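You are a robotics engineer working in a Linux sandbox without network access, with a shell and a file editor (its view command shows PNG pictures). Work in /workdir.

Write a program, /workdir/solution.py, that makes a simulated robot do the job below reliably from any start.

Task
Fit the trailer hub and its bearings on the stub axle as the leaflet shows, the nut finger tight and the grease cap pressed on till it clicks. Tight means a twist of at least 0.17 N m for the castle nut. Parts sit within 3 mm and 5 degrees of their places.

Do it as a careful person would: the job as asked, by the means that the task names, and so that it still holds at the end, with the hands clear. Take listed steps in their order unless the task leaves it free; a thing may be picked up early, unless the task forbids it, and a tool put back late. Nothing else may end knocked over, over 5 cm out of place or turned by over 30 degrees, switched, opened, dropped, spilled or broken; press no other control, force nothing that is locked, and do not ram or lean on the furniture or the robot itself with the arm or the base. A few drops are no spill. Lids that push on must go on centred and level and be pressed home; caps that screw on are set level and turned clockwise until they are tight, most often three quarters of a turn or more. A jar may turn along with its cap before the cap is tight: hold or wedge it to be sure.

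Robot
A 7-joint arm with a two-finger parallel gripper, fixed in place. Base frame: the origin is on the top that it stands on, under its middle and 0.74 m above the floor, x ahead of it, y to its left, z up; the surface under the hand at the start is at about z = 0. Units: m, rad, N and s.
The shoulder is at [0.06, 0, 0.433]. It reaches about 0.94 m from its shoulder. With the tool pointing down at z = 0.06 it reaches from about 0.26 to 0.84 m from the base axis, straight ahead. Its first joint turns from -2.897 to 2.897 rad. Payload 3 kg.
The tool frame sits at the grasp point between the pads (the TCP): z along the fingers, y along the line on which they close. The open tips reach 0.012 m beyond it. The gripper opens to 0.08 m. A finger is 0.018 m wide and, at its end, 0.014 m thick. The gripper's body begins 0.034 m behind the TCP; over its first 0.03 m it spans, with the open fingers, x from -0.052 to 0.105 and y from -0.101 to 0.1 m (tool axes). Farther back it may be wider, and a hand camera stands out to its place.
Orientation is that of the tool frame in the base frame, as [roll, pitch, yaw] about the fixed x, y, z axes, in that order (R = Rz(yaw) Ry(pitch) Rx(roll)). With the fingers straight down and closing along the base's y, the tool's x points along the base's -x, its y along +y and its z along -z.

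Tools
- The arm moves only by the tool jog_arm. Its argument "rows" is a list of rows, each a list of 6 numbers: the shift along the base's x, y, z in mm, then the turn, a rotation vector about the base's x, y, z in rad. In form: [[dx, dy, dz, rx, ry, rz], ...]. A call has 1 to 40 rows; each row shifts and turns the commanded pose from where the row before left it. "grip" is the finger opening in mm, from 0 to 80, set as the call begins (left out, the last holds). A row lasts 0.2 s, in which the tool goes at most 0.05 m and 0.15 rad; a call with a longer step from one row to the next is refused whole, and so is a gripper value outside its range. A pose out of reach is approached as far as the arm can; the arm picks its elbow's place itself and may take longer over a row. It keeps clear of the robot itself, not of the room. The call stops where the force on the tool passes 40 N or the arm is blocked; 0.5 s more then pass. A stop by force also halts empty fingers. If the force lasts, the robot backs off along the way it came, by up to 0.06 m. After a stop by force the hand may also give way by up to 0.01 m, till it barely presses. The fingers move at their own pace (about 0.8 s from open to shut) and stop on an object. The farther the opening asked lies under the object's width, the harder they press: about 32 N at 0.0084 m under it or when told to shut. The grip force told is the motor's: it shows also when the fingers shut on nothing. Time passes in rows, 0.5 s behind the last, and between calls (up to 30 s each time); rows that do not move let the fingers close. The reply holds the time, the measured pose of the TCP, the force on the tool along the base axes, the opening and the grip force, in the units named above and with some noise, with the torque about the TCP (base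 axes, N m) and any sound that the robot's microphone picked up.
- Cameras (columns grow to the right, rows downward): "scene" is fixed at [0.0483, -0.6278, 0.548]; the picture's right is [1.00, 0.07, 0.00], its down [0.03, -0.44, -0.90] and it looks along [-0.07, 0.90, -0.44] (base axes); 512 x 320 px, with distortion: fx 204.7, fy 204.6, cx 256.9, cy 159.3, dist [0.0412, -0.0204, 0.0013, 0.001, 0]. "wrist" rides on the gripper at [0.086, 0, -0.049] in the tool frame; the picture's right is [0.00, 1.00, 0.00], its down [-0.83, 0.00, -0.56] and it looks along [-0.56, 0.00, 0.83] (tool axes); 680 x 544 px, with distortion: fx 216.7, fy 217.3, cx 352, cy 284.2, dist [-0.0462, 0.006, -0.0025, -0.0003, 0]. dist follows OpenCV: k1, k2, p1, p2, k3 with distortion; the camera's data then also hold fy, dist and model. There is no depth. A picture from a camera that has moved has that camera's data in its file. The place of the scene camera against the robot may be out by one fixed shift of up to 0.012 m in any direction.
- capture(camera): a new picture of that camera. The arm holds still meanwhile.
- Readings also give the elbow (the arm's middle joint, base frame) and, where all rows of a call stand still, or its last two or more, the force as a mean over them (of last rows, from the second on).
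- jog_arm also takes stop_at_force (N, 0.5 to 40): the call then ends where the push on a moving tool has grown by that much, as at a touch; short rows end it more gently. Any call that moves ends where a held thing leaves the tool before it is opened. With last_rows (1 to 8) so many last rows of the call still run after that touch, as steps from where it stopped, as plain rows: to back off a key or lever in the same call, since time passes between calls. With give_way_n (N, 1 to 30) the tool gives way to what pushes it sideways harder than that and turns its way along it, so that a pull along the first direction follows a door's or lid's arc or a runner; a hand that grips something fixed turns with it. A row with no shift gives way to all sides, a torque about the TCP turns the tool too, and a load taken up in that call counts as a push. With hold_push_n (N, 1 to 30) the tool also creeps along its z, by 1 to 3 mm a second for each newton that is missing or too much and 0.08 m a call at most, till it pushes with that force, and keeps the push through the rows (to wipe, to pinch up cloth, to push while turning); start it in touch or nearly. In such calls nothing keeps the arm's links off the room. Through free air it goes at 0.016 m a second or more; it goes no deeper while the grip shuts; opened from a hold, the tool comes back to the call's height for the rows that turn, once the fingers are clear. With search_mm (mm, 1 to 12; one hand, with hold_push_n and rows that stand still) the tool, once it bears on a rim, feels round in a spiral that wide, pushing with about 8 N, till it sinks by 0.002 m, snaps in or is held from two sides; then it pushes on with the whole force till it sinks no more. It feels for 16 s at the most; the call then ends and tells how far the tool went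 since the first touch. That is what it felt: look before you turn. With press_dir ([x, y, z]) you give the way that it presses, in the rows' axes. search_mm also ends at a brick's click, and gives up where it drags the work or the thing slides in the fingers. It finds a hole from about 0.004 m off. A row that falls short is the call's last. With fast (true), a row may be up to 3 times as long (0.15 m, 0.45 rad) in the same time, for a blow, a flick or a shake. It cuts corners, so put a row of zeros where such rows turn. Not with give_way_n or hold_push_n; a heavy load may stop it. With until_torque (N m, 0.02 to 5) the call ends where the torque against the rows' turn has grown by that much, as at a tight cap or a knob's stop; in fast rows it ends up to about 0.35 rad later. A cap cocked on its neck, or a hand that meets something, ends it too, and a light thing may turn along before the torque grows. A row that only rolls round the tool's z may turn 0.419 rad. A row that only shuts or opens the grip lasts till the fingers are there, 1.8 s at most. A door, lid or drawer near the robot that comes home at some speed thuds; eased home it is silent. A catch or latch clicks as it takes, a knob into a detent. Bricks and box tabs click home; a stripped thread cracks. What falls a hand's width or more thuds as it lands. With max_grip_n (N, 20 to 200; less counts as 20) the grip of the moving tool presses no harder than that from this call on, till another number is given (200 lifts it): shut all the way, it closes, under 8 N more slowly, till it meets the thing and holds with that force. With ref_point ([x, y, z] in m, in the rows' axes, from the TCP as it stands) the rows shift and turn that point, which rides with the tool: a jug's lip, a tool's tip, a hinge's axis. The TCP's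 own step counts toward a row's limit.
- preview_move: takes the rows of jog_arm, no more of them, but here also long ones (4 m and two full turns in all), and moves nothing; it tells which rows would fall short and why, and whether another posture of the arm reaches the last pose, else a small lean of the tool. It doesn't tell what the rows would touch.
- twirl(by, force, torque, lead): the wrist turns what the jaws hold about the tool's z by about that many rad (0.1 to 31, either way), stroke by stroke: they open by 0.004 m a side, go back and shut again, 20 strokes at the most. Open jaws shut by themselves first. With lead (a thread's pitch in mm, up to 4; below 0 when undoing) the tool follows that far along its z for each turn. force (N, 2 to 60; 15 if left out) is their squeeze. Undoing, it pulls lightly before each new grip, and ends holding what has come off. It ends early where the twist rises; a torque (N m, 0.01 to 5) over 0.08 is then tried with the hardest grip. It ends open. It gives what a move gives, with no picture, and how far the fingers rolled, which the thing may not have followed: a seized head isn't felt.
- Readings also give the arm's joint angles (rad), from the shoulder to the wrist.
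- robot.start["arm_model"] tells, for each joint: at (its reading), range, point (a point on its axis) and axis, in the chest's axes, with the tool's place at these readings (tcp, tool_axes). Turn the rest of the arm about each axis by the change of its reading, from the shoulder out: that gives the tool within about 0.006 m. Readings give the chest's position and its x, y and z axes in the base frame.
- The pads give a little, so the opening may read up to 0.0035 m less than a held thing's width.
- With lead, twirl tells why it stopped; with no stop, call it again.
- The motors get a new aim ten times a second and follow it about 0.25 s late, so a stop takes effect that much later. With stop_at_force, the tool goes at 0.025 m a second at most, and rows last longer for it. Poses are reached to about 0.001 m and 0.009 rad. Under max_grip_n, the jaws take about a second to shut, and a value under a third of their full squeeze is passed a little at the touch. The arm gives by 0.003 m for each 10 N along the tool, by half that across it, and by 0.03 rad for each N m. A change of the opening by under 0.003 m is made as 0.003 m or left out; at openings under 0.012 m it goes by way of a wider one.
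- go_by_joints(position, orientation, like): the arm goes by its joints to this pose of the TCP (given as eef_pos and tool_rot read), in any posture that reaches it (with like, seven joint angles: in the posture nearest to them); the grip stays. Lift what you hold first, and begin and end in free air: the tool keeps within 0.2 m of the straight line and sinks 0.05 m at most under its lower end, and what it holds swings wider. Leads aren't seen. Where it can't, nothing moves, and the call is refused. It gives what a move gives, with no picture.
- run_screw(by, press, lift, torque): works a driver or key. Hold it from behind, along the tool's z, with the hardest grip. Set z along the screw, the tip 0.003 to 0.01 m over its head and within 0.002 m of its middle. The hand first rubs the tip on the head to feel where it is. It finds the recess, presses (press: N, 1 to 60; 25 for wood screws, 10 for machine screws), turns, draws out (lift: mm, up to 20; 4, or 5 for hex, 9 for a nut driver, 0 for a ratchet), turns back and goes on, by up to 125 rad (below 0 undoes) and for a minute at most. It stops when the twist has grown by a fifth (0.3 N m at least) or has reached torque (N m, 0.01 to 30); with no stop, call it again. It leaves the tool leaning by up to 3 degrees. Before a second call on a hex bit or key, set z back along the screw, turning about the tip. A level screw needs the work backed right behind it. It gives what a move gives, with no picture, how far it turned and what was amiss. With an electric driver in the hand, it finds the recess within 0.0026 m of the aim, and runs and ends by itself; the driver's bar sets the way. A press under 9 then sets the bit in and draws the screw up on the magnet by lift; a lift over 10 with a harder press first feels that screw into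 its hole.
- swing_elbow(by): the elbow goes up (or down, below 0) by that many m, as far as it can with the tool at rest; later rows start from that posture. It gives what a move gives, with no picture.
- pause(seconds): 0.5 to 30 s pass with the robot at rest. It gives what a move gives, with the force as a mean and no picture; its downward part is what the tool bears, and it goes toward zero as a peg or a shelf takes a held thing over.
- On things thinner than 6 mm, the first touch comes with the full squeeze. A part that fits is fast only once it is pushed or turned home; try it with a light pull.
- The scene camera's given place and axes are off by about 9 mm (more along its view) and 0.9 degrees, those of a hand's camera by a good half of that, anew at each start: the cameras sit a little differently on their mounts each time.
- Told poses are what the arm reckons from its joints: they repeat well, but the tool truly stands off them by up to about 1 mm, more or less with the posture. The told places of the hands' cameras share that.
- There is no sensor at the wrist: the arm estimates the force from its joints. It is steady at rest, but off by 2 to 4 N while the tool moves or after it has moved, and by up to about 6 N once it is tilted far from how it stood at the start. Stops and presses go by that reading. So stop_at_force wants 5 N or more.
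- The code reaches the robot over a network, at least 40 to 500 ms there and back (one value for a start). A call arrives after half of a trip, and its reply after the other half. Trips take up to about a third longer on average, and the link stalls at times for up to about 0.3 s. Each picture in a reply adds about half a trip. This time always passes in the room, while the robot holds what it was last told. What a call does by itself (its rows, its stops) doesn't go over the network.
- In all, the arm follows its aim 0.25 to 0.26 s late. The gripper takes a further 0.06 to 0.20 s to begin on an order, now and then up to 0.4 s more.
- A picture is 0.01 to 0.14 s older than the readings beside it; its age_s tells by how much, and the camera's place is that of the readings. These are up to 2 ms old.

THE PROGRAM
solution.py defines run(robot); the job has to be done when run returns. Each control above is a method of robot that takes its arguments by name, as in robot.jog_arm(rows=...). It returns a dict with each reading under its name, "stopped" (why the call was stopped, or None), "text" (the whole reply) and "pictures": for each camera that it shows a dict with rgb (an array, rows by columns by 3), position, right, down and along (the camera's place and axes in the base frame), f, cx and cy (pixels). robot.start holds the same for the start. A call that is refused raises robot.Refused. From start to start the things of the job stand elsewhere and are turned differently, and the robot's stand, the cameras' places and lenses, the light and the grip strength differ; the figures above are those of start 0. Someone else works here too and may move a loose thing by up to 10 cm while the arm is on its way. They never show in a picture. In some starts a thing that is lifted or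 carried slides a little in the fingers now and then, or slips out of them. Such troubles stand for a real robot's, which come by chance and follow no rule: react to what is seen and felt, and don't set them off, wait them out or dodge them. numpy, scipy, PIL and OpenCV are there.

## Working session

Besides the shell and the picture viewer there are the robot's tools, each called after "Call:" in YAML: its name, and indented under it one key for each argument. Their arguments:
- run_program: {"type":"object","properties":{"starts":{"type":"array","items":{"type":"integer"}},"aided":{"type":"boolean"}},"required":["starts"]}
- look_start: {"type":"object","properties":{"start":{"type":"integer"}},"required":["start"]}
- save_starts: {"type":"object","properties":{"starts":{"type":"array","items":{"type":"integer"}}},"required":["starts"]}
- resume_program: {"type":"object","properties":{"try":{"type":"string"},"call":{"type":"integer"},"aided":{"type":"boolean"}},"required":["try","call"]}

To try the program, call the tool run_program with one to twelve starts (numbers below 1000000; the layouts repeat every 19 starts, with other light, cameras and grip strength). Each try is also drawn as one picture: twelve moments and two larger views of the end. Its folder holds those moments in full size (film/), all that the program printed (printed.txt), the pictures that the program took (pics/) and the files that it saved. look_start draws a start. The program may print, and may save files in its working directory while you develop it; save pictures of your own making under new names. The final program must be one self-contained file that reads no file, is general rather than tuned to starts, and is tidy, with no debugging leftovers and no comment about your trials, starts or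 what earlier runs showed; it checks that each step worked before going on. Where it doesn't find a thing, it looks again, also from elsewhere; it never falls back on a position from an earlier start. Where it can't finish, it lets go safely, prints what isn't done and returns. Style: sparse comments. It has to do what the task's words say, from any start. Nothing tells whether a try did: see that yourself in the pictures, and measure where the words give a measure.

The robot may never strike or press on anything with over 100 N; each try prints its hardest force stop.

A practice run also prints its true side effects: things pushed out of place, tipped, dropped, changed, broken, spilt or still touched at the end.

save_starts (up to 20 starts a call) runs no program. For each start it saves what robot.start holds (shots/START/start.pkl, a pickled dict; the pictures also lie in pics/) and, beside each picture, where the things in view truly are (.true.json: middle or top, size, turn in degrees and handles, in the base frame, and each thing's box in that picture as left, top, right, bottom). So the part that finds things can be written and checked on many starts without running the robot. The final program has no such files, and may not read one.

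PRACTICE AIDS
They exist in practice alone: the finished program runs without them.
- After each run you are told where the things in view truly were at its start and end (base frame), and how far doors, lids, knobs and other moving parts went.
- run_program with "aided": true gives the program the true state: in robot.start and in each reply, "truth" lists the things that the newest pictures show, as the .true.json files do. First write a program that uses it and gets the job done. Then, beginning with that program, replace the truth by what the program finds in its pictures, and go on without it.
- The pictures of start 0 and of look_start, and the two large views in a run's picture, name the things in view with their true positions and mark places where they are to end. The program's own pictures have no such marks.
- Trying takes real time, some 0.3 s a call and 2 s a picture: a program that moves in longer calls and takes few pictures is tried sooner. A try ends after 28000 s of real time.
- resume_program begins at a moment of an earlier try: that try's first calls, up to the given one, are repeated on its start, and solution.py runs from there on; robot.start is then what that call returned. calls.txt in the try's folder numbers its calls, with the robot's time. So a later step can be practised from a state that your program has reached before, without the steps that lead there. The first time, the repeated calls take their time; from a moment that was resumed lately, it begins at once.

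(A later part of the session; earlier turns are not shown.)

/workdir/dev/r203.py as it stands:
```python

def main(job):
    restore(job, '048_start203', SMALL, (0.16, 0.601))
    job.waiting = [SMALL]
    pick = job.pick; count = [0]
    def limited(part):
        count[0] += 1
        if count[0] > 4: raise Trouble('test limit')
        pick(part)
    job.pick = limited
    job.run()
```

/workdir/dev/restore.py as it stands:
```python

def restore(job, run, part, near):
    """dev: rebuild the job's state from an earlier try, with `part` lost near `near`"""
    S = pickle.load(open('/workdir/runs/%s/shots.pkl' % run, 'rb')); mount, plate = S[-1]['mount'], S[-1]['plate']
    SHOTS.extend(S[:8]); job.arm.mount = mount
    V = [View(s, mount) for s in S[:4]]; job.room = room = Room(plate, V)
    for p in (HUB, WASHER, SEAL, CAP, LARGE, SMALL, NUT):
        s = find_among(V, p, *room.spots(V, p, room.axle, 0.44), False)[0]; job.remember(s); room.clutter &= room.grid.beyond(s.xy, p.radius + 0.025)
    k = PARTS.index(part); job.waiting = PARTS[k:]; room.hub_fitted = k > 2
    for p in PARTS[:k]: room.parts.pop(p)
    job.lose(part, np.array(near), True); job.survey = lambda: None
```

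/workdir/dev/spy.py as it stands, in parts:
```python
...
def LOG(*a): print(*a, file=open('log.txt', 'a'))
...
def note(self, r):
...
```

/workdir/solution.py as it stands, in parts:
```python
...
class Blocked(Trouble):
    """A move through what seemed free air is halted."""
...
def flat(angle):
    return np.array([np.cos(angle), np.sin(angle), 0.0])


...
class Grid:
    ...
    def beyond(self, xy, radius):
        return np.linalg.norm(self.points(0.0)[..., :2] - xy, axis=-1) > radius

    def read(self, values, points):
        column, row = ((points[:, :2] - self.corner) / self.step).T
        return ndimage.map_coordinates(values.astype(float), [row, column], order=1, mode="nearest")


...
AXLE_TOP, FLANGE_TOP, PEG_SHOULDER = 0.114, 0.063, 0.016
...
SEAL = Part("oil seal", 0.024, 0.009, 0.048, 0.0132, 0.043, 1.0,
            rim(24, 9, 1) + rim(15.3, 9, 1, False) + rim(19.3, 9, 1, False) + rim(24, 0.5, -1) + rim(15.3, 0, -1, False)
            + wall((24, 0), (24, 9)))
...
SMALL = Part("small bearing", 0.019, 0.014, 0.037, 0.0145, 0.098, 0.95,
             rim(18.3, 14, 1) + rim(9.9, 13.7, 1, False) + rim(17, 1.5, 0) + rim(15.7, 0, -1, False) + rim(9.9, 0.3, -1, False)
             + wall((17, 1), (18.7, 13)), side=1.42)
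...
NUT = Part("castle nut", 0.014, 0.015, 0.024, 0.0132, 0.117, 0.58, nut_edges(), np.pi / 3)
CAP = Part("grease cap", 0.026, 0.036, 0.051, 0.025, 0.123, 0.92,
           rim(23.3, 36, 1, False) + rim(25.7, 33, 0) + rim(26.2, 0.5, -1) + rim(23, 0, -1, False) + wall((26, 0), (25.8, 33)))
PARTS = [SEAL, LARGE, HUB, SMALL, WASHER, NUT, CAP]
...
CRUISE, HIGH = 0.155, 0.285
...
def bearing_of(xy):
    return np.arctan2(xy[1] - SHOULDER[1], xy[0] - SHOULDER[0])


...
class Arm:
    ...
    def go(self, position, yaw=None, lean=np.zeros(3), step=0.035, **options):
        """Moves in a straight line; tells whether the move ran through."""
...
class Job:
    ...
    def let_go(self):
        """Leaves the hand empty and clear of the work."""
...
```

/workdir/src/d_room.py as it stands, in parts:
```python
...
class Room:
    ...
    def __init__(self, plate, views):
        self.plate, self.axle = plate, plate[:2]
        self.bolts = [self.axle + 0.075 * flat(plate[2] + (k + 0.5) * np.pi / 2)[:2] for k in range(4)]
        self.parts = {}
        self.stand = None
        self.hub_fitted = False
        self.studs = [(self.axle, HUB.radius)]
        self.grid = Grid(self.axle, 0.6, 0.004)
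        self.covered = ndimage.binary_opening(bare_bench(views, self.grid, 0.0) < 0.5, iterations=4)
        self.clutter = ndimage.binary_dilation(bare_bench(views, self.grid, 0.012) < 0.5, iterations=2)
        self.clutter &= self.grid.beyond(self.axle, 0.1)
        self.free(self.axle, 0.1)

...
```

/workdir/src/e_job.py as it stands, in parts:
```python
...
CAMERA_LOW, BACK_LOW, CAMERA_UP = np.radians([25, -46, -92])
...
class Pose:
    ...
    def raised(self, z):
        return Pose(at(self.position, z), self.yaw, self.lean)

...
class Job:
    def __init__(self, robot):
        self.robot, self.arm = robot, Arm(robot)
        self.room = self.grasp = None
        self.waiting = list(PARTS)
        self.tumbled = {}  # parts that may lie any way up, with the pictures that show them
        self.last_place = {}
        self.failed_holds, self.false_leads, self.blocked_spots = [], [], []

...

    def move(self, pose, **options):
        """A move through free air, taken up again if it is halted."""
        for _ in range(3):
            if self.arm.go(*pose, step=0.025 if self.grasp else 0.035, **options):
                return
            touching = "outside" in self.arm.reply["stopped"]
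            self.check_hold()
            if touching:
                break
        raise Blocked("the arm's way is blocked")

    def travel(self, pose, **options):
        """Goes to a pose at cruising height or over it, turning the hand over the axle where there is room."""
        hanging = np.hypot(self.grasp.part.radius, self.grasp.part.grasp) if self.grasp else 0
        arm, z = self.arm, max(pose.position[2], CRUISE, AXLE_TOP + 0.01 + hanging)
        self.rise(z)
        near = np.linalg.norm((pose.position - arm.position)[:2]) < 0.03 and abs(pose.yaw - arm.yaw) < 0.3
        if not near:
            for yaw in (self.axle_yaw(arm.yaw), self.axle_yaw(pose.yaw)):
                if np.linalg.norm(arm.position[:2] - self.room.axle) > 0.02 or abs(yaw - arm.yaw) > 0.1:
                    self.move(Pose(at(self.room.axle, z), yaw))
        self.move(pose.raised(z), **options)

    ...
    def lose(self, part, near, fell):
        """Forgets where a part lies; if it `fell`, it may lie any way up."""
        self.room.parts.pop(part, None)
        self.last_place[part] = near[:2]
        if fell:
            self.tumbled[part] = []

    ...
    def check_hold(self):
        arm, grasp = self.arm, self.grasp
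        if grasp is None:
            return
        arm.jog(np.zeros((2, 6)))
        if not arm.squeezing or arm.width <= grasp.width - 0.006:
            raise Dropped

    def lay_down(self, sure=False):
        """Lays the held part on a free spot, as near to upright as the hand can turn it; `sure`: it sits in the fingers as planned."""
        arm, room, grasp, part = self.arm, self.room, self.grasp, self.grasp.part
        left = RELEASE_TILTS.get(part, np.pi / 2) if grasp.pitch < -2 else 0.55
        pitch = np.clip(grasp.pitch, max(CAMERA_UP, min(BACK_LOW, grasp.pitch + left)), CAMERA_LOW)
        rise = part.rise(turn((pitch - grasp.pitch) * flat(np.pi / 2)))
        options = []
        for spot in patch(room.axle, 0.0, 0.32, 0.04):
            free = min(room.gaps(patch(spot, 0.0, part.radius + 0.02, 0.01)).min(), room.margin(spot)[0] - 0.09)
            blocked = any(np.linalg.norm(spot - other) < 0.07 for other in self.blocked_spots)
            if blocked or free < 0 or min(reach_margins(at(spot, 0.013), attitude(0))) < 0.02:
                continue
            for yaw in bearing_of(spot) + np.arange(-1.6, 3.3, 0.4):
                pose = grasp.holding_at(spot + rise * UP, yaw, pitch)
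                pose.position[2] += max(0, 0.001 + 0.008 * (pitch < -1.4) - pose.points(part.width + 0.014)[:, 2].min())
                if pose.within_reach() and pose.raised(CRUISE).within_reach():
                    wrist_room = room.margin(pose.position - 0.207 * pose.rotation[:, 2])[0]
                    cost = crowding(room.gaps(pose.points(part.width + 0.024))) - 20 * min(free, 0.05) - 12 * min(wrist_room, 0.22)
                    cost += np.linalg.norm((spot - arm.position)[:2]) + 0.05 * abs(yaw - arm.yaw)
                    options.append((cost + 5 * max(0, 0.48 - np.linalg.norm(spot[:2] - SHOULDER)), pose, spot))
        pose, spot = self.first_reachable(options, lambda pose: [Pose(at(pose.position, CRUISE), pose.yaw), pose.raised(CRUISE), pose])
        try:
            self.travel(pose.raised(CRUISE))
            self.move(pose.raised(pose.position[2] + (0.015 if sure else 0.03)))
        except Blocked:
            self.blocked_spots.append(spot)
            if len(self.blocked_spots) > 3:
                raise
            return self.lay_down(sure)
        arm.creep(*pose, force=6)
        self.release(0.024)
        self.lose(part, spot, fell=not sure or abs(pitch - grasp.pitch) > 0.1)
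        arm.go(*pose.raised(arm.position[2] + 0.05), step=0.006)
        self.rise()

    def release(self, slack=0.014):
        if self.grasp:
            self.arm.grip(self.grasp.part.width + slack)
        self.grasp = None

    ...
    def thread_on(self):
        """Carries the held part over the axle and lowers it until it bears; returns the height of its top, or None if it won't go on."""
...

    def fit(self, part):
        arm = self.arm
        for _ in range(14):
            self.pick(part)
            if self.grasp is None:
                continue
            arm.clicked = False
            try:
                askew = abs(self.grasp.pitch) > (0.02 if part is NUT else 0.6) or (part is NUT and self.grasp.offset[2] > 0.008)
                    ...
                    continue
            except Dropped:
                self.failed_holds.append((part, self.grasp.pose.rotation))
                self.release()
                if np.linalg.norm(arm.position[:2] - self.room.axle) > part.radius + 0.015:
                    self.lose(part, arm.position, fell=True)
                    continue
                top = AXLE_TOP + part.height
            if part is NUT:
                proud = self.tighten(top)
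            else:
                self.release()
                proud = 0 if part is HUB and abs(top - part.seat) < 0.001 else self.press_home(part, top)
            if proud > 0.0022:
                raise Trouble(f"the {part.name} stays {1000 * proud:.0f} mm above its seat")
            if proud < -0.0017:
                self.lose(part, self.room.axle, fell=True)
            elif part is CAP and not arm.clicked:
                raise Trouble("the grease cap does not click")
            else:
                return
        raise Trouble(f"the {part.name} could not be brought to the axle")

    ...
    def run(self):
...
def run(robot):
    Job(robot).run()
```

View /workdir/runs/051_start161/film.png

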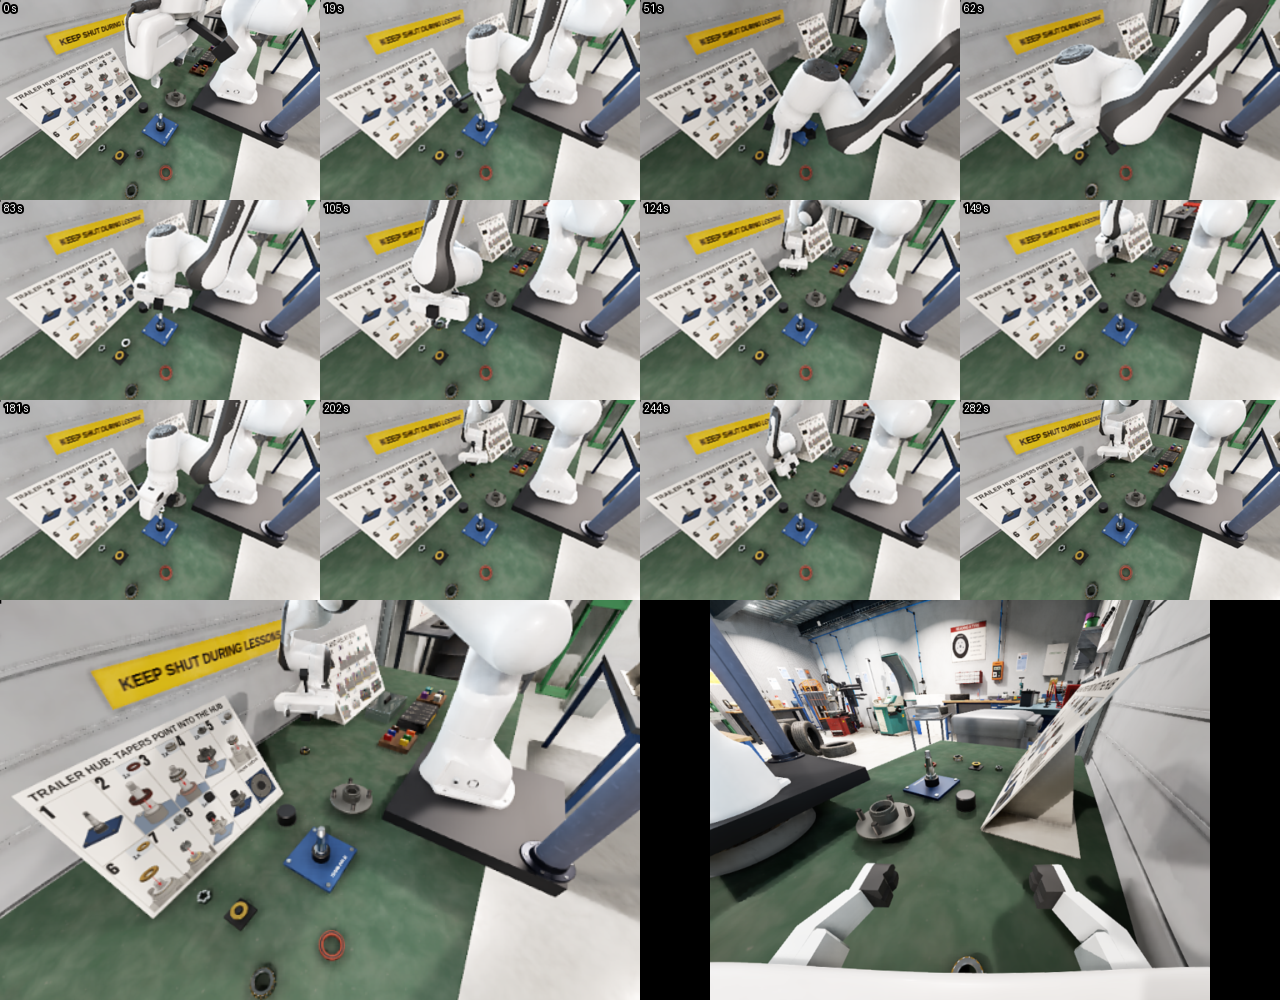

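```bash
cd /workdir && python - <<'E'
def sub(p, *pairs):
    s = open(p).read()
    for old, new in pairs:
        assert s.count(old) == 1, (p, old, s.count(old))
        s = s.replace(old, new)
    open(p, 'w').write(s)
s=open('src/e_job.py').read()
a=s.index('    def move(self'); b=s.index('    def travel(')
s=s[:a]+'''    def move(self, pose, **options):
        """A move through free air, taken up again if it is halted; from a thing in its way the hand backs off."""
        arm = self.arm
        for _ in range(3):
            if arm.go(*pose, step=0.025 if self.grasp else 0.035, **options):
                return
            touching = "outside" in arm.reply["stopped"]
            self.check_hold()
            if touching:
                break
        self.blocked_at.append(arm.position[:2])
        arm.go(arm.position - 0.04 * flat(bearing_of(arm.position)), None, arm.lean, step=0.004, stop_at_force=15)
        raise Blocked("the arm's way is blocked")

'''+s[b:]
a=s.index('    def fit(self'); b=s.index('            if part is NUT:\n                proud = self.tighten')
s=s[:a]+'''    def bring(self, part):
        """One try at getting the part onto the axle; returns the height of its top there, or None."""
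        arm = self.arm
        try:
            if self.grasp is None:
                self.pick(part)
            if self.grasp:
                arm.clicked = False
                askew = abs(self.grasp.pitch) > (0.02 if part is NUT else 0.6) or (part is NUT and self.grasp.offset[2] > 0.008)
                top = None if askew else self.thread_on()
                if top is None:
                    self.lay_down(sure=askew)
                return top
        except Blocked:
            if len(self.blocked_at) > 3:
                raise
        except Dropped:
            self.failed_holds.append((part, self.grasp.pose.rotation))
            self.release()
            if np.linalg.norm(arm.position[:2] - self.room.axle) < part.radius + 0.015:
                return AXLE_TOP + part.height
            self.lose(part, arm.position, fell=True)
        return None

    def fit(self, part):
        for _ in range(16):
            top = self.bring(part)
            if top is None:
                continue
'''+s[b:]
open('src/e_job.py','w').write(s)
sub('src/e_job.py',
('self.false_leads, self.blocked_spots =', 'self.false_leads, self.blocked_at ='),
('''any(np.linalg.norm(spot - other) < 0.07 for other in self.blocked_spots)''', '''any(np.linalg.norm(spot[:2] - xy) < 0.08 for xy in self.blocked_at)'''),
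('''        try:
            self.travel(pose.raised(CRUISE))
            self.move(pose.raised(pose.position[2] + (0.015 if sure else 0.03)))
        except Blocked:
            self.blocked_spots.append(spot)
            if len(self.blocked_spots) > 3:
                raise
            return self.lay_down(sure)
''', '''        self.travel(pose.raised(CRUISE))
        self.move(pose.raised(pose.position[2] + (0.015 if sure else 0.03)))
'''),
('elif part is CAP and not arm.clicked:', 'elif part is CAP and not self.arm.clicked:'))
sub('src/d_room.py',
('''iterations=4)
''', '''iterations=4) | self.grid.beyond(self.axle, 0.596)
'''))
E
sed -n '/def bring/,/^def run/p' src/e_job.py
cat > dev/provoke.py <<'E'

_holds, _pick = Job.holds, Job.pick
FIRST = [True]
def holds(self, seen, opening, depth):
    for cost, pose, grasp in _holds(self, seen, opening, depth):
        yield cost + (50 * abs(grasp.pitch - CAMERA_LOW) if FIRST and seen.part is SMALL else 0), pose, grasp
def pick(self, part):
    _pick(self, part)
    if self.grasp and part is SMALL and FIRST: FIRST.pop(); self.grasp.pitch -= np.pi
Job.holds, Job.pick = holds, pick
def main(job):
    job.waiting = PARTS[:4]; job.run()
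E
cat src/*.py dev/spy.py dev/provoke.py | sed 's/- 12 \* min(wrist_room, 0.22)/+ 30 * np.linalg.norm(spot[:2] - [0.555, 0.03]) + 3 * abs(yaw - 1.57)/' > solution.py
```

```text
    def bring(self, part):
        """One try at getting the part onto the axle; returns the height of its top there, or None."""
        arm = self.arm
        try:
            if self.grasp is None:
                self.pick(part)
            if self.grasp:
                arm.clicked = False
                askew = abs(self.grasp.pitch) > (0.02 if part is NUT else 0.6) or (part is NUT and self.grasp.offset[2] > 0.008)
                top = None if askew else self.thread_on()
                if top is None:
                    self.lay_down(sure=askew)
                return top
        except Blocked:
            if len(self.blocked_at) > 3:
                raise
        except Dropped:
            self.failed_holds.append((part, self.grasp.pose.rotation))
            self.release()
            if np.linalg.norm(arm.position[:2] - self.room.axle) < part.radius + 0.015:
                return AXLE_TOP + part.height
            self.lose(part, arm.position, fell=True)
        return None

    def fit(self, part):
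        for _ in range(16):
            top = self.bring(part)
            if top is None:
                continue
            if part is NUT:
                proud = self.tighten(top)
            else:
                self.release()
                proud = 0 if part is HUB and abs(top - part.seat) < 0.001 else self.press_home(part, top)
            if proud > 0.0022:
                raise Trouble(f"the {part.name} stays {1000 * proud:.0f} mm above its seat")
            if proud < -0.0017:
                self.lose(part, self.room.axle, fell=True)
            elif part is CAP and not self.arm.clicked:
                raise Trouble("the grease cap does not click")
            else:
                return
        raise Trouble(f"the {part.name} could not be brought to the axle")

    def let_go(self):
        """Leaves the hand empty and clear of the work."""
        arm = self.arm
        if self.grasp:
            with suppress(Trouble, Dropped, self.robot.Refused):
                self.lay_down()
        if arm.squeezing:
            arm.grip(min(arm.width + 0.014, 0.08))
        arm.go(at(arm.position, max(arm.position[2], HIGH)), None, arm.lean)

    def run(self):
        try:
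            self.survey()
            while self.waiting:
                self.fit(self.waiting[0])
                self.room.hub_fitted |= self.waiting.pop(0) is HUB
            print("Done: the hub is fitted, the nut is tight and the cap is on.")
        except Exception as trouble:
            print(f"Stopped: {trouble}. Not fitted: {', '.join(part.name for part in self.waiting)}.")
        self.let_go()


def run(robot):
```

Call:
run_program:
  starts: [161,180]
  aided: true

```text
start 161: the program ran to its end; ended at 501 s after 208 calls; force stops 0; side effects: none; picture: runs/052_start161/film.png
truly, at the start (base frame, m): hub oil seal middle [0.116, 0.497, 0.005], turned 35.0 degrees; large taper bearing middle [0.185, 0.609, 0.008], turned 179.0 degrees; trailer hub middle [0.261, 0.152, 0.03], turned 78.0 degrees; small taper bearing middle [0.241, 0.5, 0.007], turned 103.0 degrees; thrust washer middle [0.3, 0.548, 0.018], turned -90.0 degrees; castle nut middle [0.387, 0.566, 0.008], turned -126.0 degrees; grease cap middle [0.379, 0.299, 0.018], turned -163.0 degrees
truly, at the end (base frame, m): trailer hub middle [0.235, 0.35, 0.065], turned 78.0 degrees; small taper bearing middle [0.235, 0.35, 0.091], turned 176.0 degrees; thrust washer middle [0.3, 0.548, 0.018], turned -90.0 degrees; castle nut middle [0.387, 0.566, 0.008], turned -126.0 degrees; grease cap middle [0.379, 0.299, 0.018], turned -163.0 degrees; hub leaflet middle [0.539, 0.44, 0.133], turned -89.0 degrees
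Done: the hub is fitted, the nut is tight and the cap is on.

start 180: the program ran to its end; ended at 550 s after 242 calls; force stops 0; side effects: none; picture: runs/052_start180/film.png
truly, at the start (base frame, m): hub oil seal middle [0.116, 0.497, 0.005], turned 35.0 degrees; large taper bearing middle [0.185, 0.609, 0.008], turned 179.0 degrees; trailer hub middle [0.261, 0.152, 0.03], turned 78.0 degrees; small taper bearing middle [0.241, 0.5, 0.007], turned 103.0 degrees; thrust washer middle [0.3, 0.548, 0.018], turned -90.0 degrees; castle nut middle [0.387, 0.566, 0.008], turned -126.0 degrees; grease cap middle [0.379, 0.299, 0.018], turned -163.0 degrees; hub leaflet middle [0.539, 0.44, 0.133], turned -89.0 degrees
truly, at the end (base frame, m): trailer hub middle [0.235, 0.35, 0.065], turned 77.0 degrees; small taper bearing middle [0.235, 0.35, 0.091], turned -27.0 degrees; thrust washer middle [0.3, 0.548, 0.018], turned -90.0 degrees; castle nut middle [0.387, 0.566, 0.008], turned -126.0 degrees; grease cap middle [0.379, 0.299, 0.018], turned -163.0 degrees; hub leaflet middle [0.539, 0.44, 0.133], turned -89.0 degrees
Done: the hub is fitted, the nut is tight and the cap is on.
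```

```bash
cd /workdir && for r in runs/052_*; do echo == $r; awk '/pick small/{f=1} f' $r/log.txt | grep -v "plan_grasp\|confirm" | cut -c1-165; done; cat src/*.py dev/spy.py dev/restore.py dev/r203.py | sed 's/count\[0\] > 4/count[0] > 9/' > solution.py
```

```text
== runs/052_start161
288 pick small bearing width 0.0367 force 17.7 offset [0.5 0.4 9.4]
314 lay_down [0.554 0.029] lean 1.60
  unwound [ 1.6  1.3 -1.   2.4 -1.4  0.6  0.1] [ 1.2  0.2 -0.1  2.2  0.   0.7 -0.8]
344 sweep [0.554 0.03  0.154] [ 0.9  0.5 -0.7  2.3  0.8  0.5  0.9]
344 likeliest merit 1.26 small bearing sc 0.93 tilt 180 at [0.527, 0.052, 0.007]
375 pick small bearing width 0.0364 force 16.0 offset [ 5.  -0.3  7.3]
405 lay_down [0.554 0.029] lean 1.60
  unwound [ 1.4  1.  -0.8  2.4 -1.6  0.9  0.1] [ 1.1  0.2 -0.   2.2  0.   0.7 -0.8]
433 sweep [0.554 0.029 0.155] [ 0.9  0.6 -0.7  2.3  0.8  0.5  0.9]
433 likeliest merit 1.36 small bearing sc 1.02 tilt 0 at [0.539, 0.041, 0.007] err [-1.1, -0.7, 0.0] true tilt 0
458 pick small bearing width 0.0371 force 17.8 offset [ 0.1 -0.2  6.9]
   creep thread_on False [ 0.6  0.4 21.1] 0.107 [2.6, -1.9, 0.8]
476 thread_on foot 0.0931
499 press_home small bearing proud 0.1
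== runs/052_start180
377 pick small bearing width 0.0369 force 19.2 offset [0.9 0.  9. ]
  ! 379.9 stopped in row 6: the held thing left the tool; the commanded pose is now the measured one [0.241 0.504 0.152] 0.0102
399 sweep [0.241 0.503 0.155] [ 2.1  0.7 -0.8  2.2  0.9  0.6  0.9]
399 likeliest merit 0.91 small bearing sc 0.77 tilt 81 at [0.241, 0.496, 0.018] err [-0.6, 0.1, 0.7] true tilt 81
444 pick small bearing width 0.0363 force 18.8 offset [0.  0.3 7.4]
  ! 448.8 stopped in row 1: the held thing left the tool; the commanded pose is now the measured one [0.237 0.494 0.155] 0.0062
  ~ 448.8 thud
470 sweep [0.238 0.494 0.154] [ 2.2  0.7 -0.9  2.2  0.9  0.7  0.9]
470 likeliest merit 1.17 small bearing sc 0.83 tilt 0 at [0.239, 0.469, 0.007] err [0.1, -0.3, 0.0] true tilt 0
513 pick small bearing width 0.0363 force 18.6 offset [-0.8  0.2  6.1]
   creep thread_on False [-0.1  0.2 21.9] 0.107 [-1.3, -0.4, -0.1]
528 thread_on foot 0.0939
548 press_home small bearing proud -0.2
```

Call:
resume_program:
  try: "047_start203"
  call: 139
  aided: true

```text
start 203: the program ran to its end; ended at 531 s after 80 calls; force stops 0; side effects: none; picture: runs/053_start203/film.png
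truly, at the start (base frame, m): hub oil seal middle [0.301, 0.628, 0.005], turned -65.0 degrees; large taper bearing middle [0.162, 0.678, 0.008], turned 170.0 degrees; trailer hub middle [0.17, 0.32, 0.03], turned 148.0 degrees; small taper bearing middle [0.16, 0.601, 0.007], turned 8.0 degrees; thrust washer middle [0.25, 0.698, 0.018], turned -90.0 degrees; castle nut middle [0.123, 0.778, 0.008], turned 164.0 degrees; grease cap middle [0.085, 0.557, 0.018], turned 25.0 degrees; hub leaflet middle [0.478, 0.547, 0.133], turned -91.0 degrees
truly, at the end (base frame, m): trailer hub middle [0.185, 0.5, 0.065], turned 148.0 degrees; small taper bearing middle [0.185, 0.5, 0.091], turned 9.0 degrees; thrust washer middle [0.25, 0.698, 0.018], turned -90.0 degrees; castle nut middle [0.123, 0.778, 0.008], turned 164.0 degrees; grease cap middle [0.085, 0.557, 0.018], turned 25.0 degrees; hub leaflet middle [0.478, 0.547, 0.133], turned -91.0 degrees
Done: the hub is fitted, the nut is tight and the cap is on.
```

```bash
cd /workdir && grep -v "plan_grasp" runs/053_start203/log.txt | cut -c1-165; tail -12 runs/051_start161/calls.txt | tr '\n' ';'; cat > dev/r161.py <<'E'

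def main(job):
    restore(job, '051_start161', SEAL, (0.116, 0.497))
    job.arm.yaw = 1.57; job.arm.note(job.robot.start); job.waiting = [SEAL]
    job.run()
E
cat src/*.py dev/spy.py dev/restore.py dev/r161.py > solution.py
```

```text
  short 345.7 [0.183 0.518 0.156] [ 0.06  1.45  1.37  2.12 -1.54  1.38 -3.65]
371 sweep [0.161 0.6   0.154] [ 0.4  1.1  1.1  1.9 -1.2  1.  -2.3]
371 likeliest merit 1.14 small bearing sc 0.81 tilt 180 at [0.162, 0.597, 0.007]
402 confirm small bearing sc 0.75 tilt 180 at [0.162, 0.597, 0.007]
416 pick small bearing width 0.0358 force 19.8 offset [4.4 1.  6.9]
441 lay_down [0.345 0.221] lean 1.61
  unwound [ 0.7  0.8  0.5  2.5 -1.5  1.9  0.1] [ 0.6  0.   0.7  2.7 -1.4  1.7 -0.4]
465 sweep [0.346 0.22  0.155] [ 0.5  0.2  0.1  2.8 -0.2  0.1  1.6]
465 likeliest merit 1.28 small bearing sc 0.94 tilt 0 at [0.33, 0.235, 0.007] err [-0.2, 1.2, 0.0] true tilt 0
475 confirm small bearing sc 0.95 tilt 0 at [0.33, 0.235, 0.007] err [0.0, 1.2, 0.0] true tilt 0
488 pick small bearing width 0.037 force 17.9 offset [-0.1 -0.2  7.7]
   creep thread_on False [-0.1 -0.7 20.4] 0.1071 [2.7, -1.6, -0.1]
506 thread_on foot 0.0924
529 press_home small bearing proud 0.0
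134 254.9 s jog_arm;135 261.4 s jog_arm;136 266.0 s jog_arm;137 267.6 s jog_arm;138 272.1 s jog_arm;139 273.6 s jog_arm;140 276.4 s jog_arm;141 277.7 s jog_arm;142 278.8 s jog_arm;143 279.8 s jog_arm;144 280.9 s jog_arm;145 282.0 s jog_arm;
```

Call:
resume_program:
  try: "051_start161"
  call: 139
  aided: true

```text
start 161: the program ran to its end; ended at 395 s after 43 calls; force stops 0; side effects: none; picture: runs/054_start161/film.png
truly, at the start (base frame, m): hub oil seal middle [0.116, 0.497, 0.005], turned 35.0 degrees; large taper bearing middle [0.185, 0.609, 0.008], turned 179.0 degrees; trailer hub middle [0.261, 0.152, 0.03], turned 78.0 degrees; small taper bearing middle [0.241, 0.5, 0.007], turned 103.0 degrees; thrust washer middle [0.3, 0.548, 0.018], turned -90.0 degrees; castle nut middle [0.387, 0.566, 0.008], turned -126.0 degrees; grease cap middle [0.379, 0.299, 0.018], turned -163.0 degrees
truly, at the end (base frame, m): hub oil seal middle [0.235, 0.351, 0.039], turned 22.0 degrees; large taper bearing middle [0.185, 0.609, 0.008], turned 179.0 degrees; trailer hub middle [0.261, 0.152, 0.03], turned 78.0 degrees; thrust washer middle [0.3, 0.548, 0.018], turned -90.0 degrees; castle nut middle [0.387, 0.566, 0.008], turned -126.0 degrees; grease cap middle [0.379, 0.299, 0.018], turned -163.0 degrees; hub leaflet middle [0.539, 0.44, 0.133], turned -89.0 degrees
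Done: the hub is fitted, the nut is tight and the cap is on.
```

```bash
cd /workdir && cut -c1-175 runs/054_start161/log.txt
```

```text
311 sweep [0.116 0.497 0.155] [ 1.3  0.4  0.2  2.4 -0.2  0.4 -2.9]
311 likeliest merit 1.35 oil seal sc 1.01 tilt 0 at [0.115, 0.496, 0.004]
322 confirm oil seal sc 1.00 tilt 0 at [0.116, 0.496, 0.004]
335 pick oil seal width 0.0403 force 3.2 offset [0.3 0.3 8.1]
  ! 341.7 stopped in row 2: the held thing left the tool; the commanded pose is now the measured one [0.234 0.348 0.134] 0.0395
358 thread_on foot 0.0676
393 press_home oil seal proud 0.2
393 fit min seal force 1.2
```

Call:
resume_program:
  try: "051_start161"
  call: 143
  aided: true

```text
start 161: the program ran to its end; ended at 401 s after 43 calls; force stops 0; side effects: none; picture: runs/055_start161/film.png
truly, at the start (base frame, m): hub oil seal middle [0.116, 0.497, 0.005], turned 35.0 degrees; large taper bearing middle [0.185, 0.609, 0.008], turned 179.0 degrees; trailer hub middle [0.261, 0.152, 0.03], turned 78.0 degrees; small taper bearing middle [0.241, 0.5, 0.007], turned 103.0 degrees; thrust washer middle [0.3, 0.548, 0.018], turned -90.0 degrees; castle nut middle [0.387, 0.566, 0.008], turned -126.0 degrees; grease cap middle [0.379, 0.299, 0.018], turned -163.0 degrees
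truly, at the end (base frame, m): hub oil seal middle [0.235, 0.35, 0.039], turned 17.0 degrees; large taper bearing middle [0.185, 0.609, 0.008], turned 179.0 degrees; trailer hub middle [0.261, 0.152, 0.03], turned 78.0 degrees; thrust washer middle [0.3, 0.548, 0.018], turned -90.0 degrees; castle nut middle [0.387, 0.566, 0.008], turned -126.0 degrees; grease cap middle [0.379, 0.299, 0.018], turned -163.0 degrees; hub leaflet middle [0.539, 0.44, 0.133], turned -89.0 degrees
Done: the hub is fitted, the nut is tight and the cap is on.
```

```bash
cd /workdir && cut -c1-175 runs/055_start161/log.txt; head -3 runs/055_start161/calls.txt; sed -n '143,152p' runs/055_start161/calls.txt
```

```text
  ! 279.8 stopped in row 2: the arm was blocked; the commanded pose is now the measured one [0.517 0.022 0.154] 0.0801
  ! 279.8 stopped in row 2: the arm was blocked; the commanded pose is now the measured one [0.517 0.022 0.154] 0.0801
315 sweep [0.116 0.497 0.154] [ 1.2  0.4  0.2  2.4 -0.2  0.4 -2.8]
315 likeliest merit 1.36 oil seal sc 1.01 tilt 0 at [0.115, 0.496, 0.004]
326 confirm oil seal sc 1.00 tilt 0 at [0.116, 0.496, 0.004]
338 pick oil seal width 0.0399 force 2.6 offset [-0.3  0.1  8.2]
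362 thread_on foot 0.0674
399 press_home oil seal proud 0.0
399 fit min seal force 1.6
1 1.5 s jog_arm
2 2.8 s jog_arm
3 3.1 s capture
143 279.8 s jog_arm
144 298.4 s jog_arm
145 300.2 s jog_arm
146 302.3 s jog_arm
147 303.5 s jog_arm
148 303.7 s capture
149 307.2 s jog_arm
150 307.4 s capture
151 310.9 s jog_arm
152 311.1 s capture
```

```bash
cd /workdir && cat > dev/r161.py <<'E'

def main(job):
    restore(job, '051_start161', SEAL, (0.116, 0.497))
    job.arm.yaw = 1.57; job.arm.note(job.robot.start); job.waiting = [SMALL]; job.lose(SMALL, np.array([0.514, 0.029]), True)
    for _ in range(4):
        top = job.bring(SMALL); LOG('bring', top, job.blocked_at, job.arm.position.round(3))
        if top: break
    job.release(); job.let_go()
E
cat src/*.py dev/spy.py dev/restore.py dev/r161.py > solution.py
```

```text
(no output)
```

Call:
resume_program:
  try: "051_start161"
  call: 141
  aided: true

```text
start 161: the program ran to its end; ended at 440 s after 75 calls; force stops 0; side effects: none; picture: runs/056_start161/film.png
truly, at the start (base frame, m): hub oil seal middle [0.116, 0.497, 0.005], turned 35.0 degrees; large taper bearing middle [0.185, 0.609, 0.008], turned 179.0 degrees; trailer hub middle [0.261, 0.152, 0.03], turned 78.0 degrees; small taper bearing middle [0.241, 0.5, 0.007], turned 103.0 degrees; thrust washer middle [0.3, 0.548, 0.018], turned -90.0 degrees; castle nut middle [0.387, 0.566, 0.008], turned -126.0 degrees; grease cap middle [0.379, 0.299, 0.018], turned -163.0 degrees
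truly, at the end (base frame, m): hub oil seal middle [0.116, 0.497, 0.005], turned 35.0 degrees; large taper bearing middle [0.185, 0.609, 0.008], turned 179.0 degrees; trailer hub middle [0.261, 0.152, 0.03], turned 78.0 degrees; small taper bearing middle [0.235, 0.35, 0.075], turned 82.0 degrees; thrust washer middle [0.3, 0.548, 0.018], turned -90.0 degrees; castle nut middle [0.387, 0.566, 0.008], turned -126.0 degrees; grease cap middle [0.379, 0.299, 0.018], turned -163.0 degrees; hub leaflet middle [0.539, 0.44, 0.133], turned -89.0 degrees
```

```bash
cd /workdir && cut -c1-175 runs/056_start161/log.txt
```

```text
  ! 293.2 stopped in row 2: the arm was blocked; the commanded pose is now the measured one [0.517 0.023 0.154] 0.0801
  ! 294.2 stopped in row 2: the arm was blocked; the commanded pose is now the measured one [0.516 0.023 0.153] 0.0801
  ! 295.2 stopped in row 2: the arm was blocked; the commanded pose is now the measured one [0.516 0.024 0.153] 0.0801
  ! 296.7 stopped in row 4: the arm was blocked; the commanded pose is now the measured one [0.508 0.028 0.153] 0.0801
bring None [array([0.5157, 0.024 ])] [0.508 0.028 0.153]
  ! 297.7 stopped in row 2: the arm was blocked; the commanded pose is now the measured one [0.508 0.028 0.152] 0.0801
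314 sweep [0.514 0.03  0.155] [ 0.9  0.5 -0.7  2.5  0.8  0.4 -3.5]
314 likeliest merit 1.20 small bearing sc 0.86 tilt 180 at [0.522, 0.011, 0.007]
314 plan_grasp gap 0.058 yaw 3.12 pitch -2.71 lean 0.44 open 14 depth 7
319 plan_grasp gap 0.058 yaw 3.12 pitch -2.71 lean 0.44 open 14 depth 7
324 confirm small bearing sc 0.78 tilt 180 at [0.522, 0.011, 0.007]
338 pick small bearing width 0.036 force 17.5 offset [ 5.2 -0.2  6.8]
366 lay_down [0.274 0.669] lean 1.61
bring None [array([0.5157, 0.024 ])] [0.267 0.668 0.155]
387 sweep [0.274 0.669 0.154] [ 1.7  0.9 -0.5  1.5  0.5  0.8  1.2]
387 likeliest merit 1.31 small bearing sc 0.97 tilt 0 at [0.256, 0.667, 0.007] err [-0.9, -0.7, 0.0] true tilt 0
401 confirm small bearing sc 0.95 tilt 0 at [0.256, 0.668, 0.007] err [-0.9, -0.4, 0.0] true tilt 0
414 pick small bearing width 0.0371 force 18.0 offset [ 0.1 -0.5  7.2]
436 thread_on foot 0.0724
bring 0.0863953890194099 [array([0.5157, 0.024 ])] [0.234 0.35  0.087]
```

```bash
cd /workdir && rm -rf src_v056 && cp -r src src_v056 && cat src/*.py dev/spy.py dev/drops.py > solution.py
```

```text
(no output)
```

Call:
run_program:
  starts: [143,144,145,146,147,148,149,150]
  aided: true

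```text
start 143: the program crashed; ended at 2290 s after 1011 calls; force stops 0; side effects: wh washer on the floor; picture: runs/057_start143/film.png
truly, at the start (base frame, m): hub oil seal middle [0.52, 0.326, 0.005], turned -131.0 degrees; large taper bearing middle [0.632, 0.36, 0.008], turned 50.0 degrees; trailer hub middle [0.289, 0.239, 0.03], turned 31.0 degrees; small taper bearing middle [0.349, 0.394, 0.007], turned 154.0 degrees; thrust washer middle [0.635, 0.281, 0.018], turned -135.0 degrees; castle nut middle [0.411, 0.044, 0.008], turned 113.0 degrees; grease cap middle [0.462, -0.066, 0.018], turned -135.0 degrees; hub leaflet middle [0.742, 0.075, 0.133], turned -134.0 degrees
truly, at the end (base frame, m): trailer hub middle [0.449, 0.187, 0.065], turned 29.0 degrees; small taper bearing middle [0.449, 0.187, 0.091], turned -178.0 degrees; thrust washer middle [-0.577, 1.265, -0.723], turned 131.0 degrees; castle nut middle [0.49, 0.384, 0.008], turned 139.0 degrees; hub leaflet middle [0.746, 0.079, 0.133], turned -134.0 degrees
Traceback (most recent call last):
  File "solution.py", line 1358, in run
    try: main(JOB)
         ~~~~^^^^^
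  File "solution.py", line 1404, in main
    job.let_go()
    ~~~~~~~~~~^^
  File "solution.py", line 1267, in let_go
    self.lay_down()
    ~~~~~~~~~~~~~^^
  File "solution.py", line 1378, in lay_down
    EP['trail'] += ' L%.0f' % np.degrees(self.grasp.pitch); return _lay(self, sure)
                                                                   ~~~~^^^^^^^^^^^^
  File "solution.py", line 1327, in g
    text = after(self, r, *(a[:0] if name == 'lay_down' else a))
  File "solution.py", line 1335, in <lambda>
    spy('lay_down', lambda j, r: str(j.last_place[j.waiting[0]].round(3)) + ' lean %.2f' % np.linalg.norm(j.arm.lean))
                                                  ~~~~~~~~~^^^
IndexError: list index out of range

start 144: the program ran to its end; ended at 1924 s after 862 calls; force stops 0; side effects: none; picture: runs/057_start144/film.png
truly, at the start (base frame, m): hub oil seal middle [0.211, 0.448, 0.005], turned 135.0 degrees; large taper bearing middle [0.099, 0.497, 0.008], turned -97.0 degrees; trailer hub middle [0.33, 0.215, 0.03], turned 98.0 degrees; small taper bearing middle [0.216, 0.593, 0.007], turned 96.0 degrees; thrust washer middle [0.3, 0.548, 0.018], turned -90.0 degrees; castle nut middle [0.137, 0.637, 0.008], turned -158.0 degrees; grease cap middle [0.411, 0.401, 0.018], turned -101.0 degrees
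truly, at the end (base frame, m): trailer hub middle [0.235, 0.35, 0.065], turned 98.0 degrees; grease cap middle [0.235, 0.35, 0.105], turned -116.0 degrees; hub leaflet middle [0.57, 0.281, 0.133], turned -89.0 degrees

start 145: the program ran to its end; ended at 3302 s after 1218 calls; force stops 0; side effects: none; picture: runs/057_start145/film.png
truly, at the start (base frame, m): hub oil seal middle [0.689, 0.19, 0.005], turned -42.0 degrees; large taper bearing middle [0.615, 0.094, 0.008], turned 54.0 degrees; trailer hub middle [0.393, 0.308, 0.03], turned -51.0 degrees; small taper bearing middle [0.575, 0.342, 0.007], turned -76.0 degrees; thrust washer middle [0.706, 0.281, 0.018], turned -135.0 degrees; castle nut middle [0.557, 0.056, 0.008], turned -145.0 degrees; grease cap middle [0.427, 0.08, 0.018], turned 109.0 degrees
truly, at the end (base frame, m): trailer hub middle [0.52, 0.187, 0.065], turned -51.0 degrees; small taper bearing middle [0.52, 0.187, 0.091], turned 96.0 degrees; thrust washer middle [0.776, 0.168, 0.017], turned -108.0 degrees; castle nut middle [0.64, 0.427, 0.008], turned 129.0 degrees; grease cap middle [0.598, 0.426, 0.018], turned -152.0 degrees

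start 146: the program ran to its end; ended at 1802 s after 814 calls; force stops 0; side effects: none; picture: runs/057_start146/film.png
truly, at the start (base frame, m): hub oil seal middle [0.301, 0.628, 0.005], turned -65.0 degrees; large taper bearing middle [0.161, 0.678, 0.008], turned 170.0 degrees; trailer hub middle [0.17, 0.32, 0.03], turned 148.0 degrees; small taper bearing middle [0.16, 0.601, 0.007], turned 8.0 degrees; thrust washer middle [0.25, 0.698, 0.018], turned -90.0 degrees; castle nut middle [0.123, 0.778, 0.008], turned 164.0 degrees; grease cap middle [0.085, 0.557, 0.018], turned 25.0 degrees
truly, at the end (base frame, m): trailer hub middle [0.184, 0.5, 0.065], turned 148.0 degrees; small taper bearing middle [0.185, 0.5, 0.091], turned 169.0 degrees; thrust washer middle [0.185, 0.501, 0.1], turned 77.0 degrees; castle nut middle [0.251, 0.811, 0.008], turned 154.0 degrees; grease cap middle [0.105, 0.701, 0.018], turned -88.0 degrees; hub leaflet middle [0.478, 0.548, 0.133], turned -91.0 degrees

start 147: the program ran to its end; ended at 1667 s after 684 calls; force stops 0; side effects: none; picture: runs/057_start147/film.png
truly, at the start (base frame, m): hub oil seal middle [0.102, 0.347, 0.005], turned -17.0 degrees; large taper bearing middle [0.419, 0.549, 0.008], turned 43.0 degrees; trailer hub middle [0.23, 0.154, 0.03], turned 143.0 degrees; small taper bearing middle [0.275, 0.477, 0.007], turned 30.0 degrees; thrust washer middle [0.3, 0.548, 0.018], turned -90.0 degrees; castle nut middle [0.353, 0.601, 0.008], turned -168.0 degrees; grease cap middle [0.185, 0.612, 0.018], turned 151.0 degrees
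truly, at the end (base frame, m): trailer hub middle [0.236, 0.35, 0.065], turned 143.0 degrees; grease cap middle [0.236, 0.35, 0.105], turned 153.0 degrees; hub leaflet middle [0.548, 0.224, 0.133], turned -100.0 degrees

start 148: the program ran to its end; ended at 1841 s after 817 calls; force stops 0; side effects: none; picture: runs/057_start148/film.png
truly, at the start (base frame, m): hub oil seal middle [0.437, -0.207, 0.005], turned 104.0 degrees; large taper bearing middle [0.524, -0.199, 0.008], turned -119.0 degrees; trailer hub middle [0.058, -0.304, 0.03], turned -165.0 degrees; small taper bearing middle [0.617, -0.276, 0.007], turned 176.0 degrees; thrust washer middle [0.498, -0.3, 0.018], turned 180.0 degrees; castle nut middle [0.452, -0.339, 0.008], turned 105.0 degrees; grease cap middle [0.36, -0.379, 0.018], turned -103.0 degrees; hub leaflet middle [0.319, -0.577, 0.133], turned 179.0 degrees
truly, at the end (base frame, m): trailer hub middle [0.3, -0.235, 0.065], turned -165.0 degrees; grease cap middle [0.3, -0.235, 0.105], turned 30.0 degrees; hub leaflet middle [0.319, -0.577, 0.133], turned 179.0 degrees

start 149: the program ran to its end; ended at 2159 s after 979 calls; force stops 1, the hardest at 40 N; side effects: none; picture: runs/057_start149/film.png
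truly, at the start (base frame, m): hub oil seal middle [0.687, 0.128, 0.005], turned 117.0 degrees; large taper bearing middle [0.704, 0.329, 0.008], turned -176.0 degrees; trailer hub middle [0.294, -0.007, 0.03], turned -20.0 degrees; small taper bearing middle [0.586, 0.285, 0.007], turned 33.0 degrees; thrust washer middle [0.635, 0.211, 0.018], turned -135.0 degrees; castle nut middle [0.559, 0.207, 0.008], turned -171.0 degrees; grease cap middle [0.488, -0.008, 0.018], turned 84.0 degrees; hub leaflet middle [0.649, -0.144, 0.133], turned -132.0 degrees
truly, at the end (base frame, m): trailer hub middle [0.45, 0.117, 0.065], turned -19.0 degrees; grease cap middle [0.45, 0.117, 0.105], turned 85.0 degrees; hub leaflet middle [0.649, -0.144, 0.133], turned -132.0 degrees

start 150: the program crashed; ended at 2464 s after 981 calls; force stops 0; side effects: none; picture: runs/057_start150/film.png
truly, at the start (base frame, m): hub oil seal middle [0.603, 0.345, 0.005], turned -141.0 degrees; large taper bearing middle [0.448, 0.336, 0.008], turned -10.0 degrees; trailer hub middle [0.335, 0.093, 0.03], turned -121.0 degrees; small taper bearing middle [0.565, 0.037, 0.007], turned -72.0 degrees; thrust washer middle [0.706, 0.281, 0.018], turned -135.0 degrees; castle nut middle [0.442, 0.444, 0.008], turned -113.0 degrees; grease cap middle [0.638, 0.109, 0.018], turned 11.0 degrees
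truly, at the end (base frame, m): trailer hub middle [0.52, 0.188, 0.065], turned -122.0 degrees; small taper bearing middle [0.52, 0.187, 0.091], turned -94.0 degrees; thrust washer middle [0.521, 0.229, 0.079], turned 46.0 degrees; castle nut middle [0.204, 0.057, 0.012], turned 138.0 degrees; grease cap middle [0.821, 0.235, 0.018], turned -135.0 degrees
Traceback (most recent call last):
  File "solution.py", line 1358, in run
    try: main(JOB)
         ~~~~^^^^^
  File "solution.py", line 1404, in main
    job.let_go()
    ~~~~~~~~~~^^
  File "solution.py", line 1267, in let_go
    self.lay_down()
    ~~~~~~~~~~~~~^^
  File "solution.py", line 1378, in lay_down
    EP['trail'] += ' L%.0f' % np.degrees(self.grasp.pitch); return _lay(self, sure)
                                                                   ~~~~^^^^^^^^^^^^
  File "solution.py", line 1327, in g
    text = after(self, r, *(a[:0] if name == 'lay_down' else a))
  File "solution.py", line 1335, in <lambda>
    spy('lay_down', lambda j, r: str(j.last_place[j.waiting[0]].round(3)) + ' lean %.2f' % np.linalg.norm(j.arm.lean))
                                                  ~~~~~~~~~^^^
IndexError: list index out of range
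```

```bash
cd /workdir; sed -i 's/str(j.last_place\[j.waiting\[0\]\].round(3))/str(j.arm.position[:2].round(3))/' dev/spy.py; for r in runs/057_*; do echo == $r; grep -E "^EP|TROUBLE|blocked" $r/log.txt | sed 's/the commanded pose is now the measured one//' | cut -c1-150; done
```

```text
== runs/057_start143
EP oil seal OK t 75-197  s90 L-85 s0
EP large bearing OK t 282-407  s? L-155 s0
EP small bearing OK t 740-864  s? L-155 s0
EP washer FAIL test limit t 924-1546  s90 s90 s90 s90 s90 X s90 s90 s90 s90
TROUBLE test limit
EP castle nut OK t 1668-1780  s0 L-5 s0
EP castle nut OK t 1785-1830  s0
TROUBLE skip
EP grease cap OK t 1884-2071  s180 L-155 s91 L-60 s0
EP grease cap OK t 2076-2261  s? L-155 s91 L-60 s0
TROUBLE skip
== runs/057_start144
EP oil seal OK t 71-123  s?
EP large bearing OK t 207-250  s0
EP large bearing OK t 255-374  s? L-155 s0
EP small bearing OK t 506-560  s0
EP small bearing OK t 565-693  s180 L-155 s0
EP washer OK t 753-796  s0
EP washer OK t 801-838  s0
EP castle nut OK t 892-935  s0
EP castle nut OK t 940-1055  s90 L-65 s0
EP castle nut OK t 1059-1275  s90 s90 L50 s0
EP grease cap OK t 1502-1700  s? L-155 s91 L-60 s0 X
EP grease cap OK t 1705-1886  s180 L130 s91 L-60 s0
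== runs/057_start145
EP oil seal OK t 84-147  s180
EP large bearing OK t 240-336  s0
EP large bearing OK t 342-601  s? L-165 s180 L-155 s0
EP small bearing OK t 769-825  s0
EP small bearing OK t 832-1079  s180 L135 s180 L-155 s0
EP washer FAIL test limit t 1148-1895  s90 s90 s90 s90 s90 X X s90 s90 s90 s90
TROUBLE test limit
EP castle nut OK t 2034-2212  s90 L-65 s0
EP castle nut OK t 2217-2426  s? L-155 s90 L-65 s0
EP castle nut OK t 2432-2751  s90 L-90 s? L-155 s90 L85 s0
TROUBLE skip
EP grease cap OK t 2816-2883  s0
EP grease cap OK t 2890-3270  s180 L-155 s91 L-60 s? L-155 s91 L60 s0
TROUBLE skip
== runs/057_start146
EP oil seal OK t 64-163  s180 X s180
EP large bearing OK t 245-300  s0
EP large bearing OK t 305-354  s0
EP small bearing OK t 496-627  s180 L-165 s0
EP small bearing OK t 633-825  s180 L-155 s180 L-155 s0
EP washer OK t 883-925  s0
EP washer OK t 930-976  s180
EP castle nut FAIL test limit t 1088-1468  s0 s0 X s0 X s0 X s0 X s0 X s0 s0 X s0
TROUBLE test limit
EP grease cap OK t 1530-1712  s? L-155 s91 L-60 s0
EP grease cap OK t 1717-1775  s0 X
TROUBLE skip
== runs/057_start147
EP oil seal OK t 97-144  s180
EP large bearing OK t 224-357  s100 L-70 s0
EP large bearing OK t 362-406  s0
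EP small bearing OK t 553-608  s0
EP washer OK t 733-802  s13
EP washer OK t 808-861  s0
EP castle nut OK t 920-1130  s? L-155 s90 L-115 s0
EP castle nut OK t 1135-1212  s0
EP castle nut OK t 1217-1291  s0
EP grease cap OK t 1512-1566  s0
EP grease cap OK t 1571-1626  s0
== runs/057_start148
EP oil seal OK t 75-129  s180
EP large bearing OK t 212-302  s0 X s0
EP large bearing OK t 306-354  s0
EP small bearing OK t 487-606  s180 L-155 s0
EP small bearing OK t 611-645  s0
EP washer OK t 702-742  s0
EP washer OK t 746-791  s0
EP castle nut OK t 844-903  s0
  ! 979.4 stopped in row 12: the arm was blocked (forearm on something outside); the commanded pose is now the measured  [ 0.619 -0.158  0.027] 0.0272
EP castle nut OK t 907-1134  s90 L-65 s90 L-65 s0
EP castle nut OK t 1139-1185  s0
EP grease cap OK t 1406-1619  s180 L-155 s91 L-65 s0
EP grease cap OK t 1623-1802  s180 L-155 s91 L-60 s0
== runs/057_start149
EP oil seal OK t 74-125  s180
EP large bearing OK t 208-259  s0
EP large bearing OK t 264-348  s0 X s0
EP small bearing OK t 701-863  s180 L-155 s180 L-155 s0
EP small bearing OK t 868-915  s0
EP washer OK t 972-1016  s0
EP washer OK t 1021-1063  s0
EP castle nut OK t 1113-1465  s? L-155 s90 L-70 s? L-155 s90 L-65 s0
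EP castle nut OK t 1470-1586  s90 L75 s0
EP castle nut OK t 1591-1779  s90 s90 L-65 s0
EP grease cap OK t 1996-2049  s0
EP grease cap OK t 2054-2121  s0 X
== runs/057_start150
EP oil seal OK t 78-127  s180
EP large bearing OK t 213-266  s0
EP large bearing OK t 272-319  s0
EP small bearing OK t 518-639  s180 L-155 s0
EP washer FAIL test limit t 805-1453  s0 L-45 s120 s120 s120 s120 X s120 s120 X s120 s120
TROUBLE test limit
EP castle nut OK t 1531-1658  s0 s0
EP castle nut FAIL test limit t 1663-2111  s90 s90 X s90 X s90 X s90 s90 X s90 s90 s90
TROUBLE test limit
EP grease cap WRONG 69 t 2177-2341  s69 s69 X
EP grease cap OK t 2346-2431  s0 X
TROUBLE skip
```

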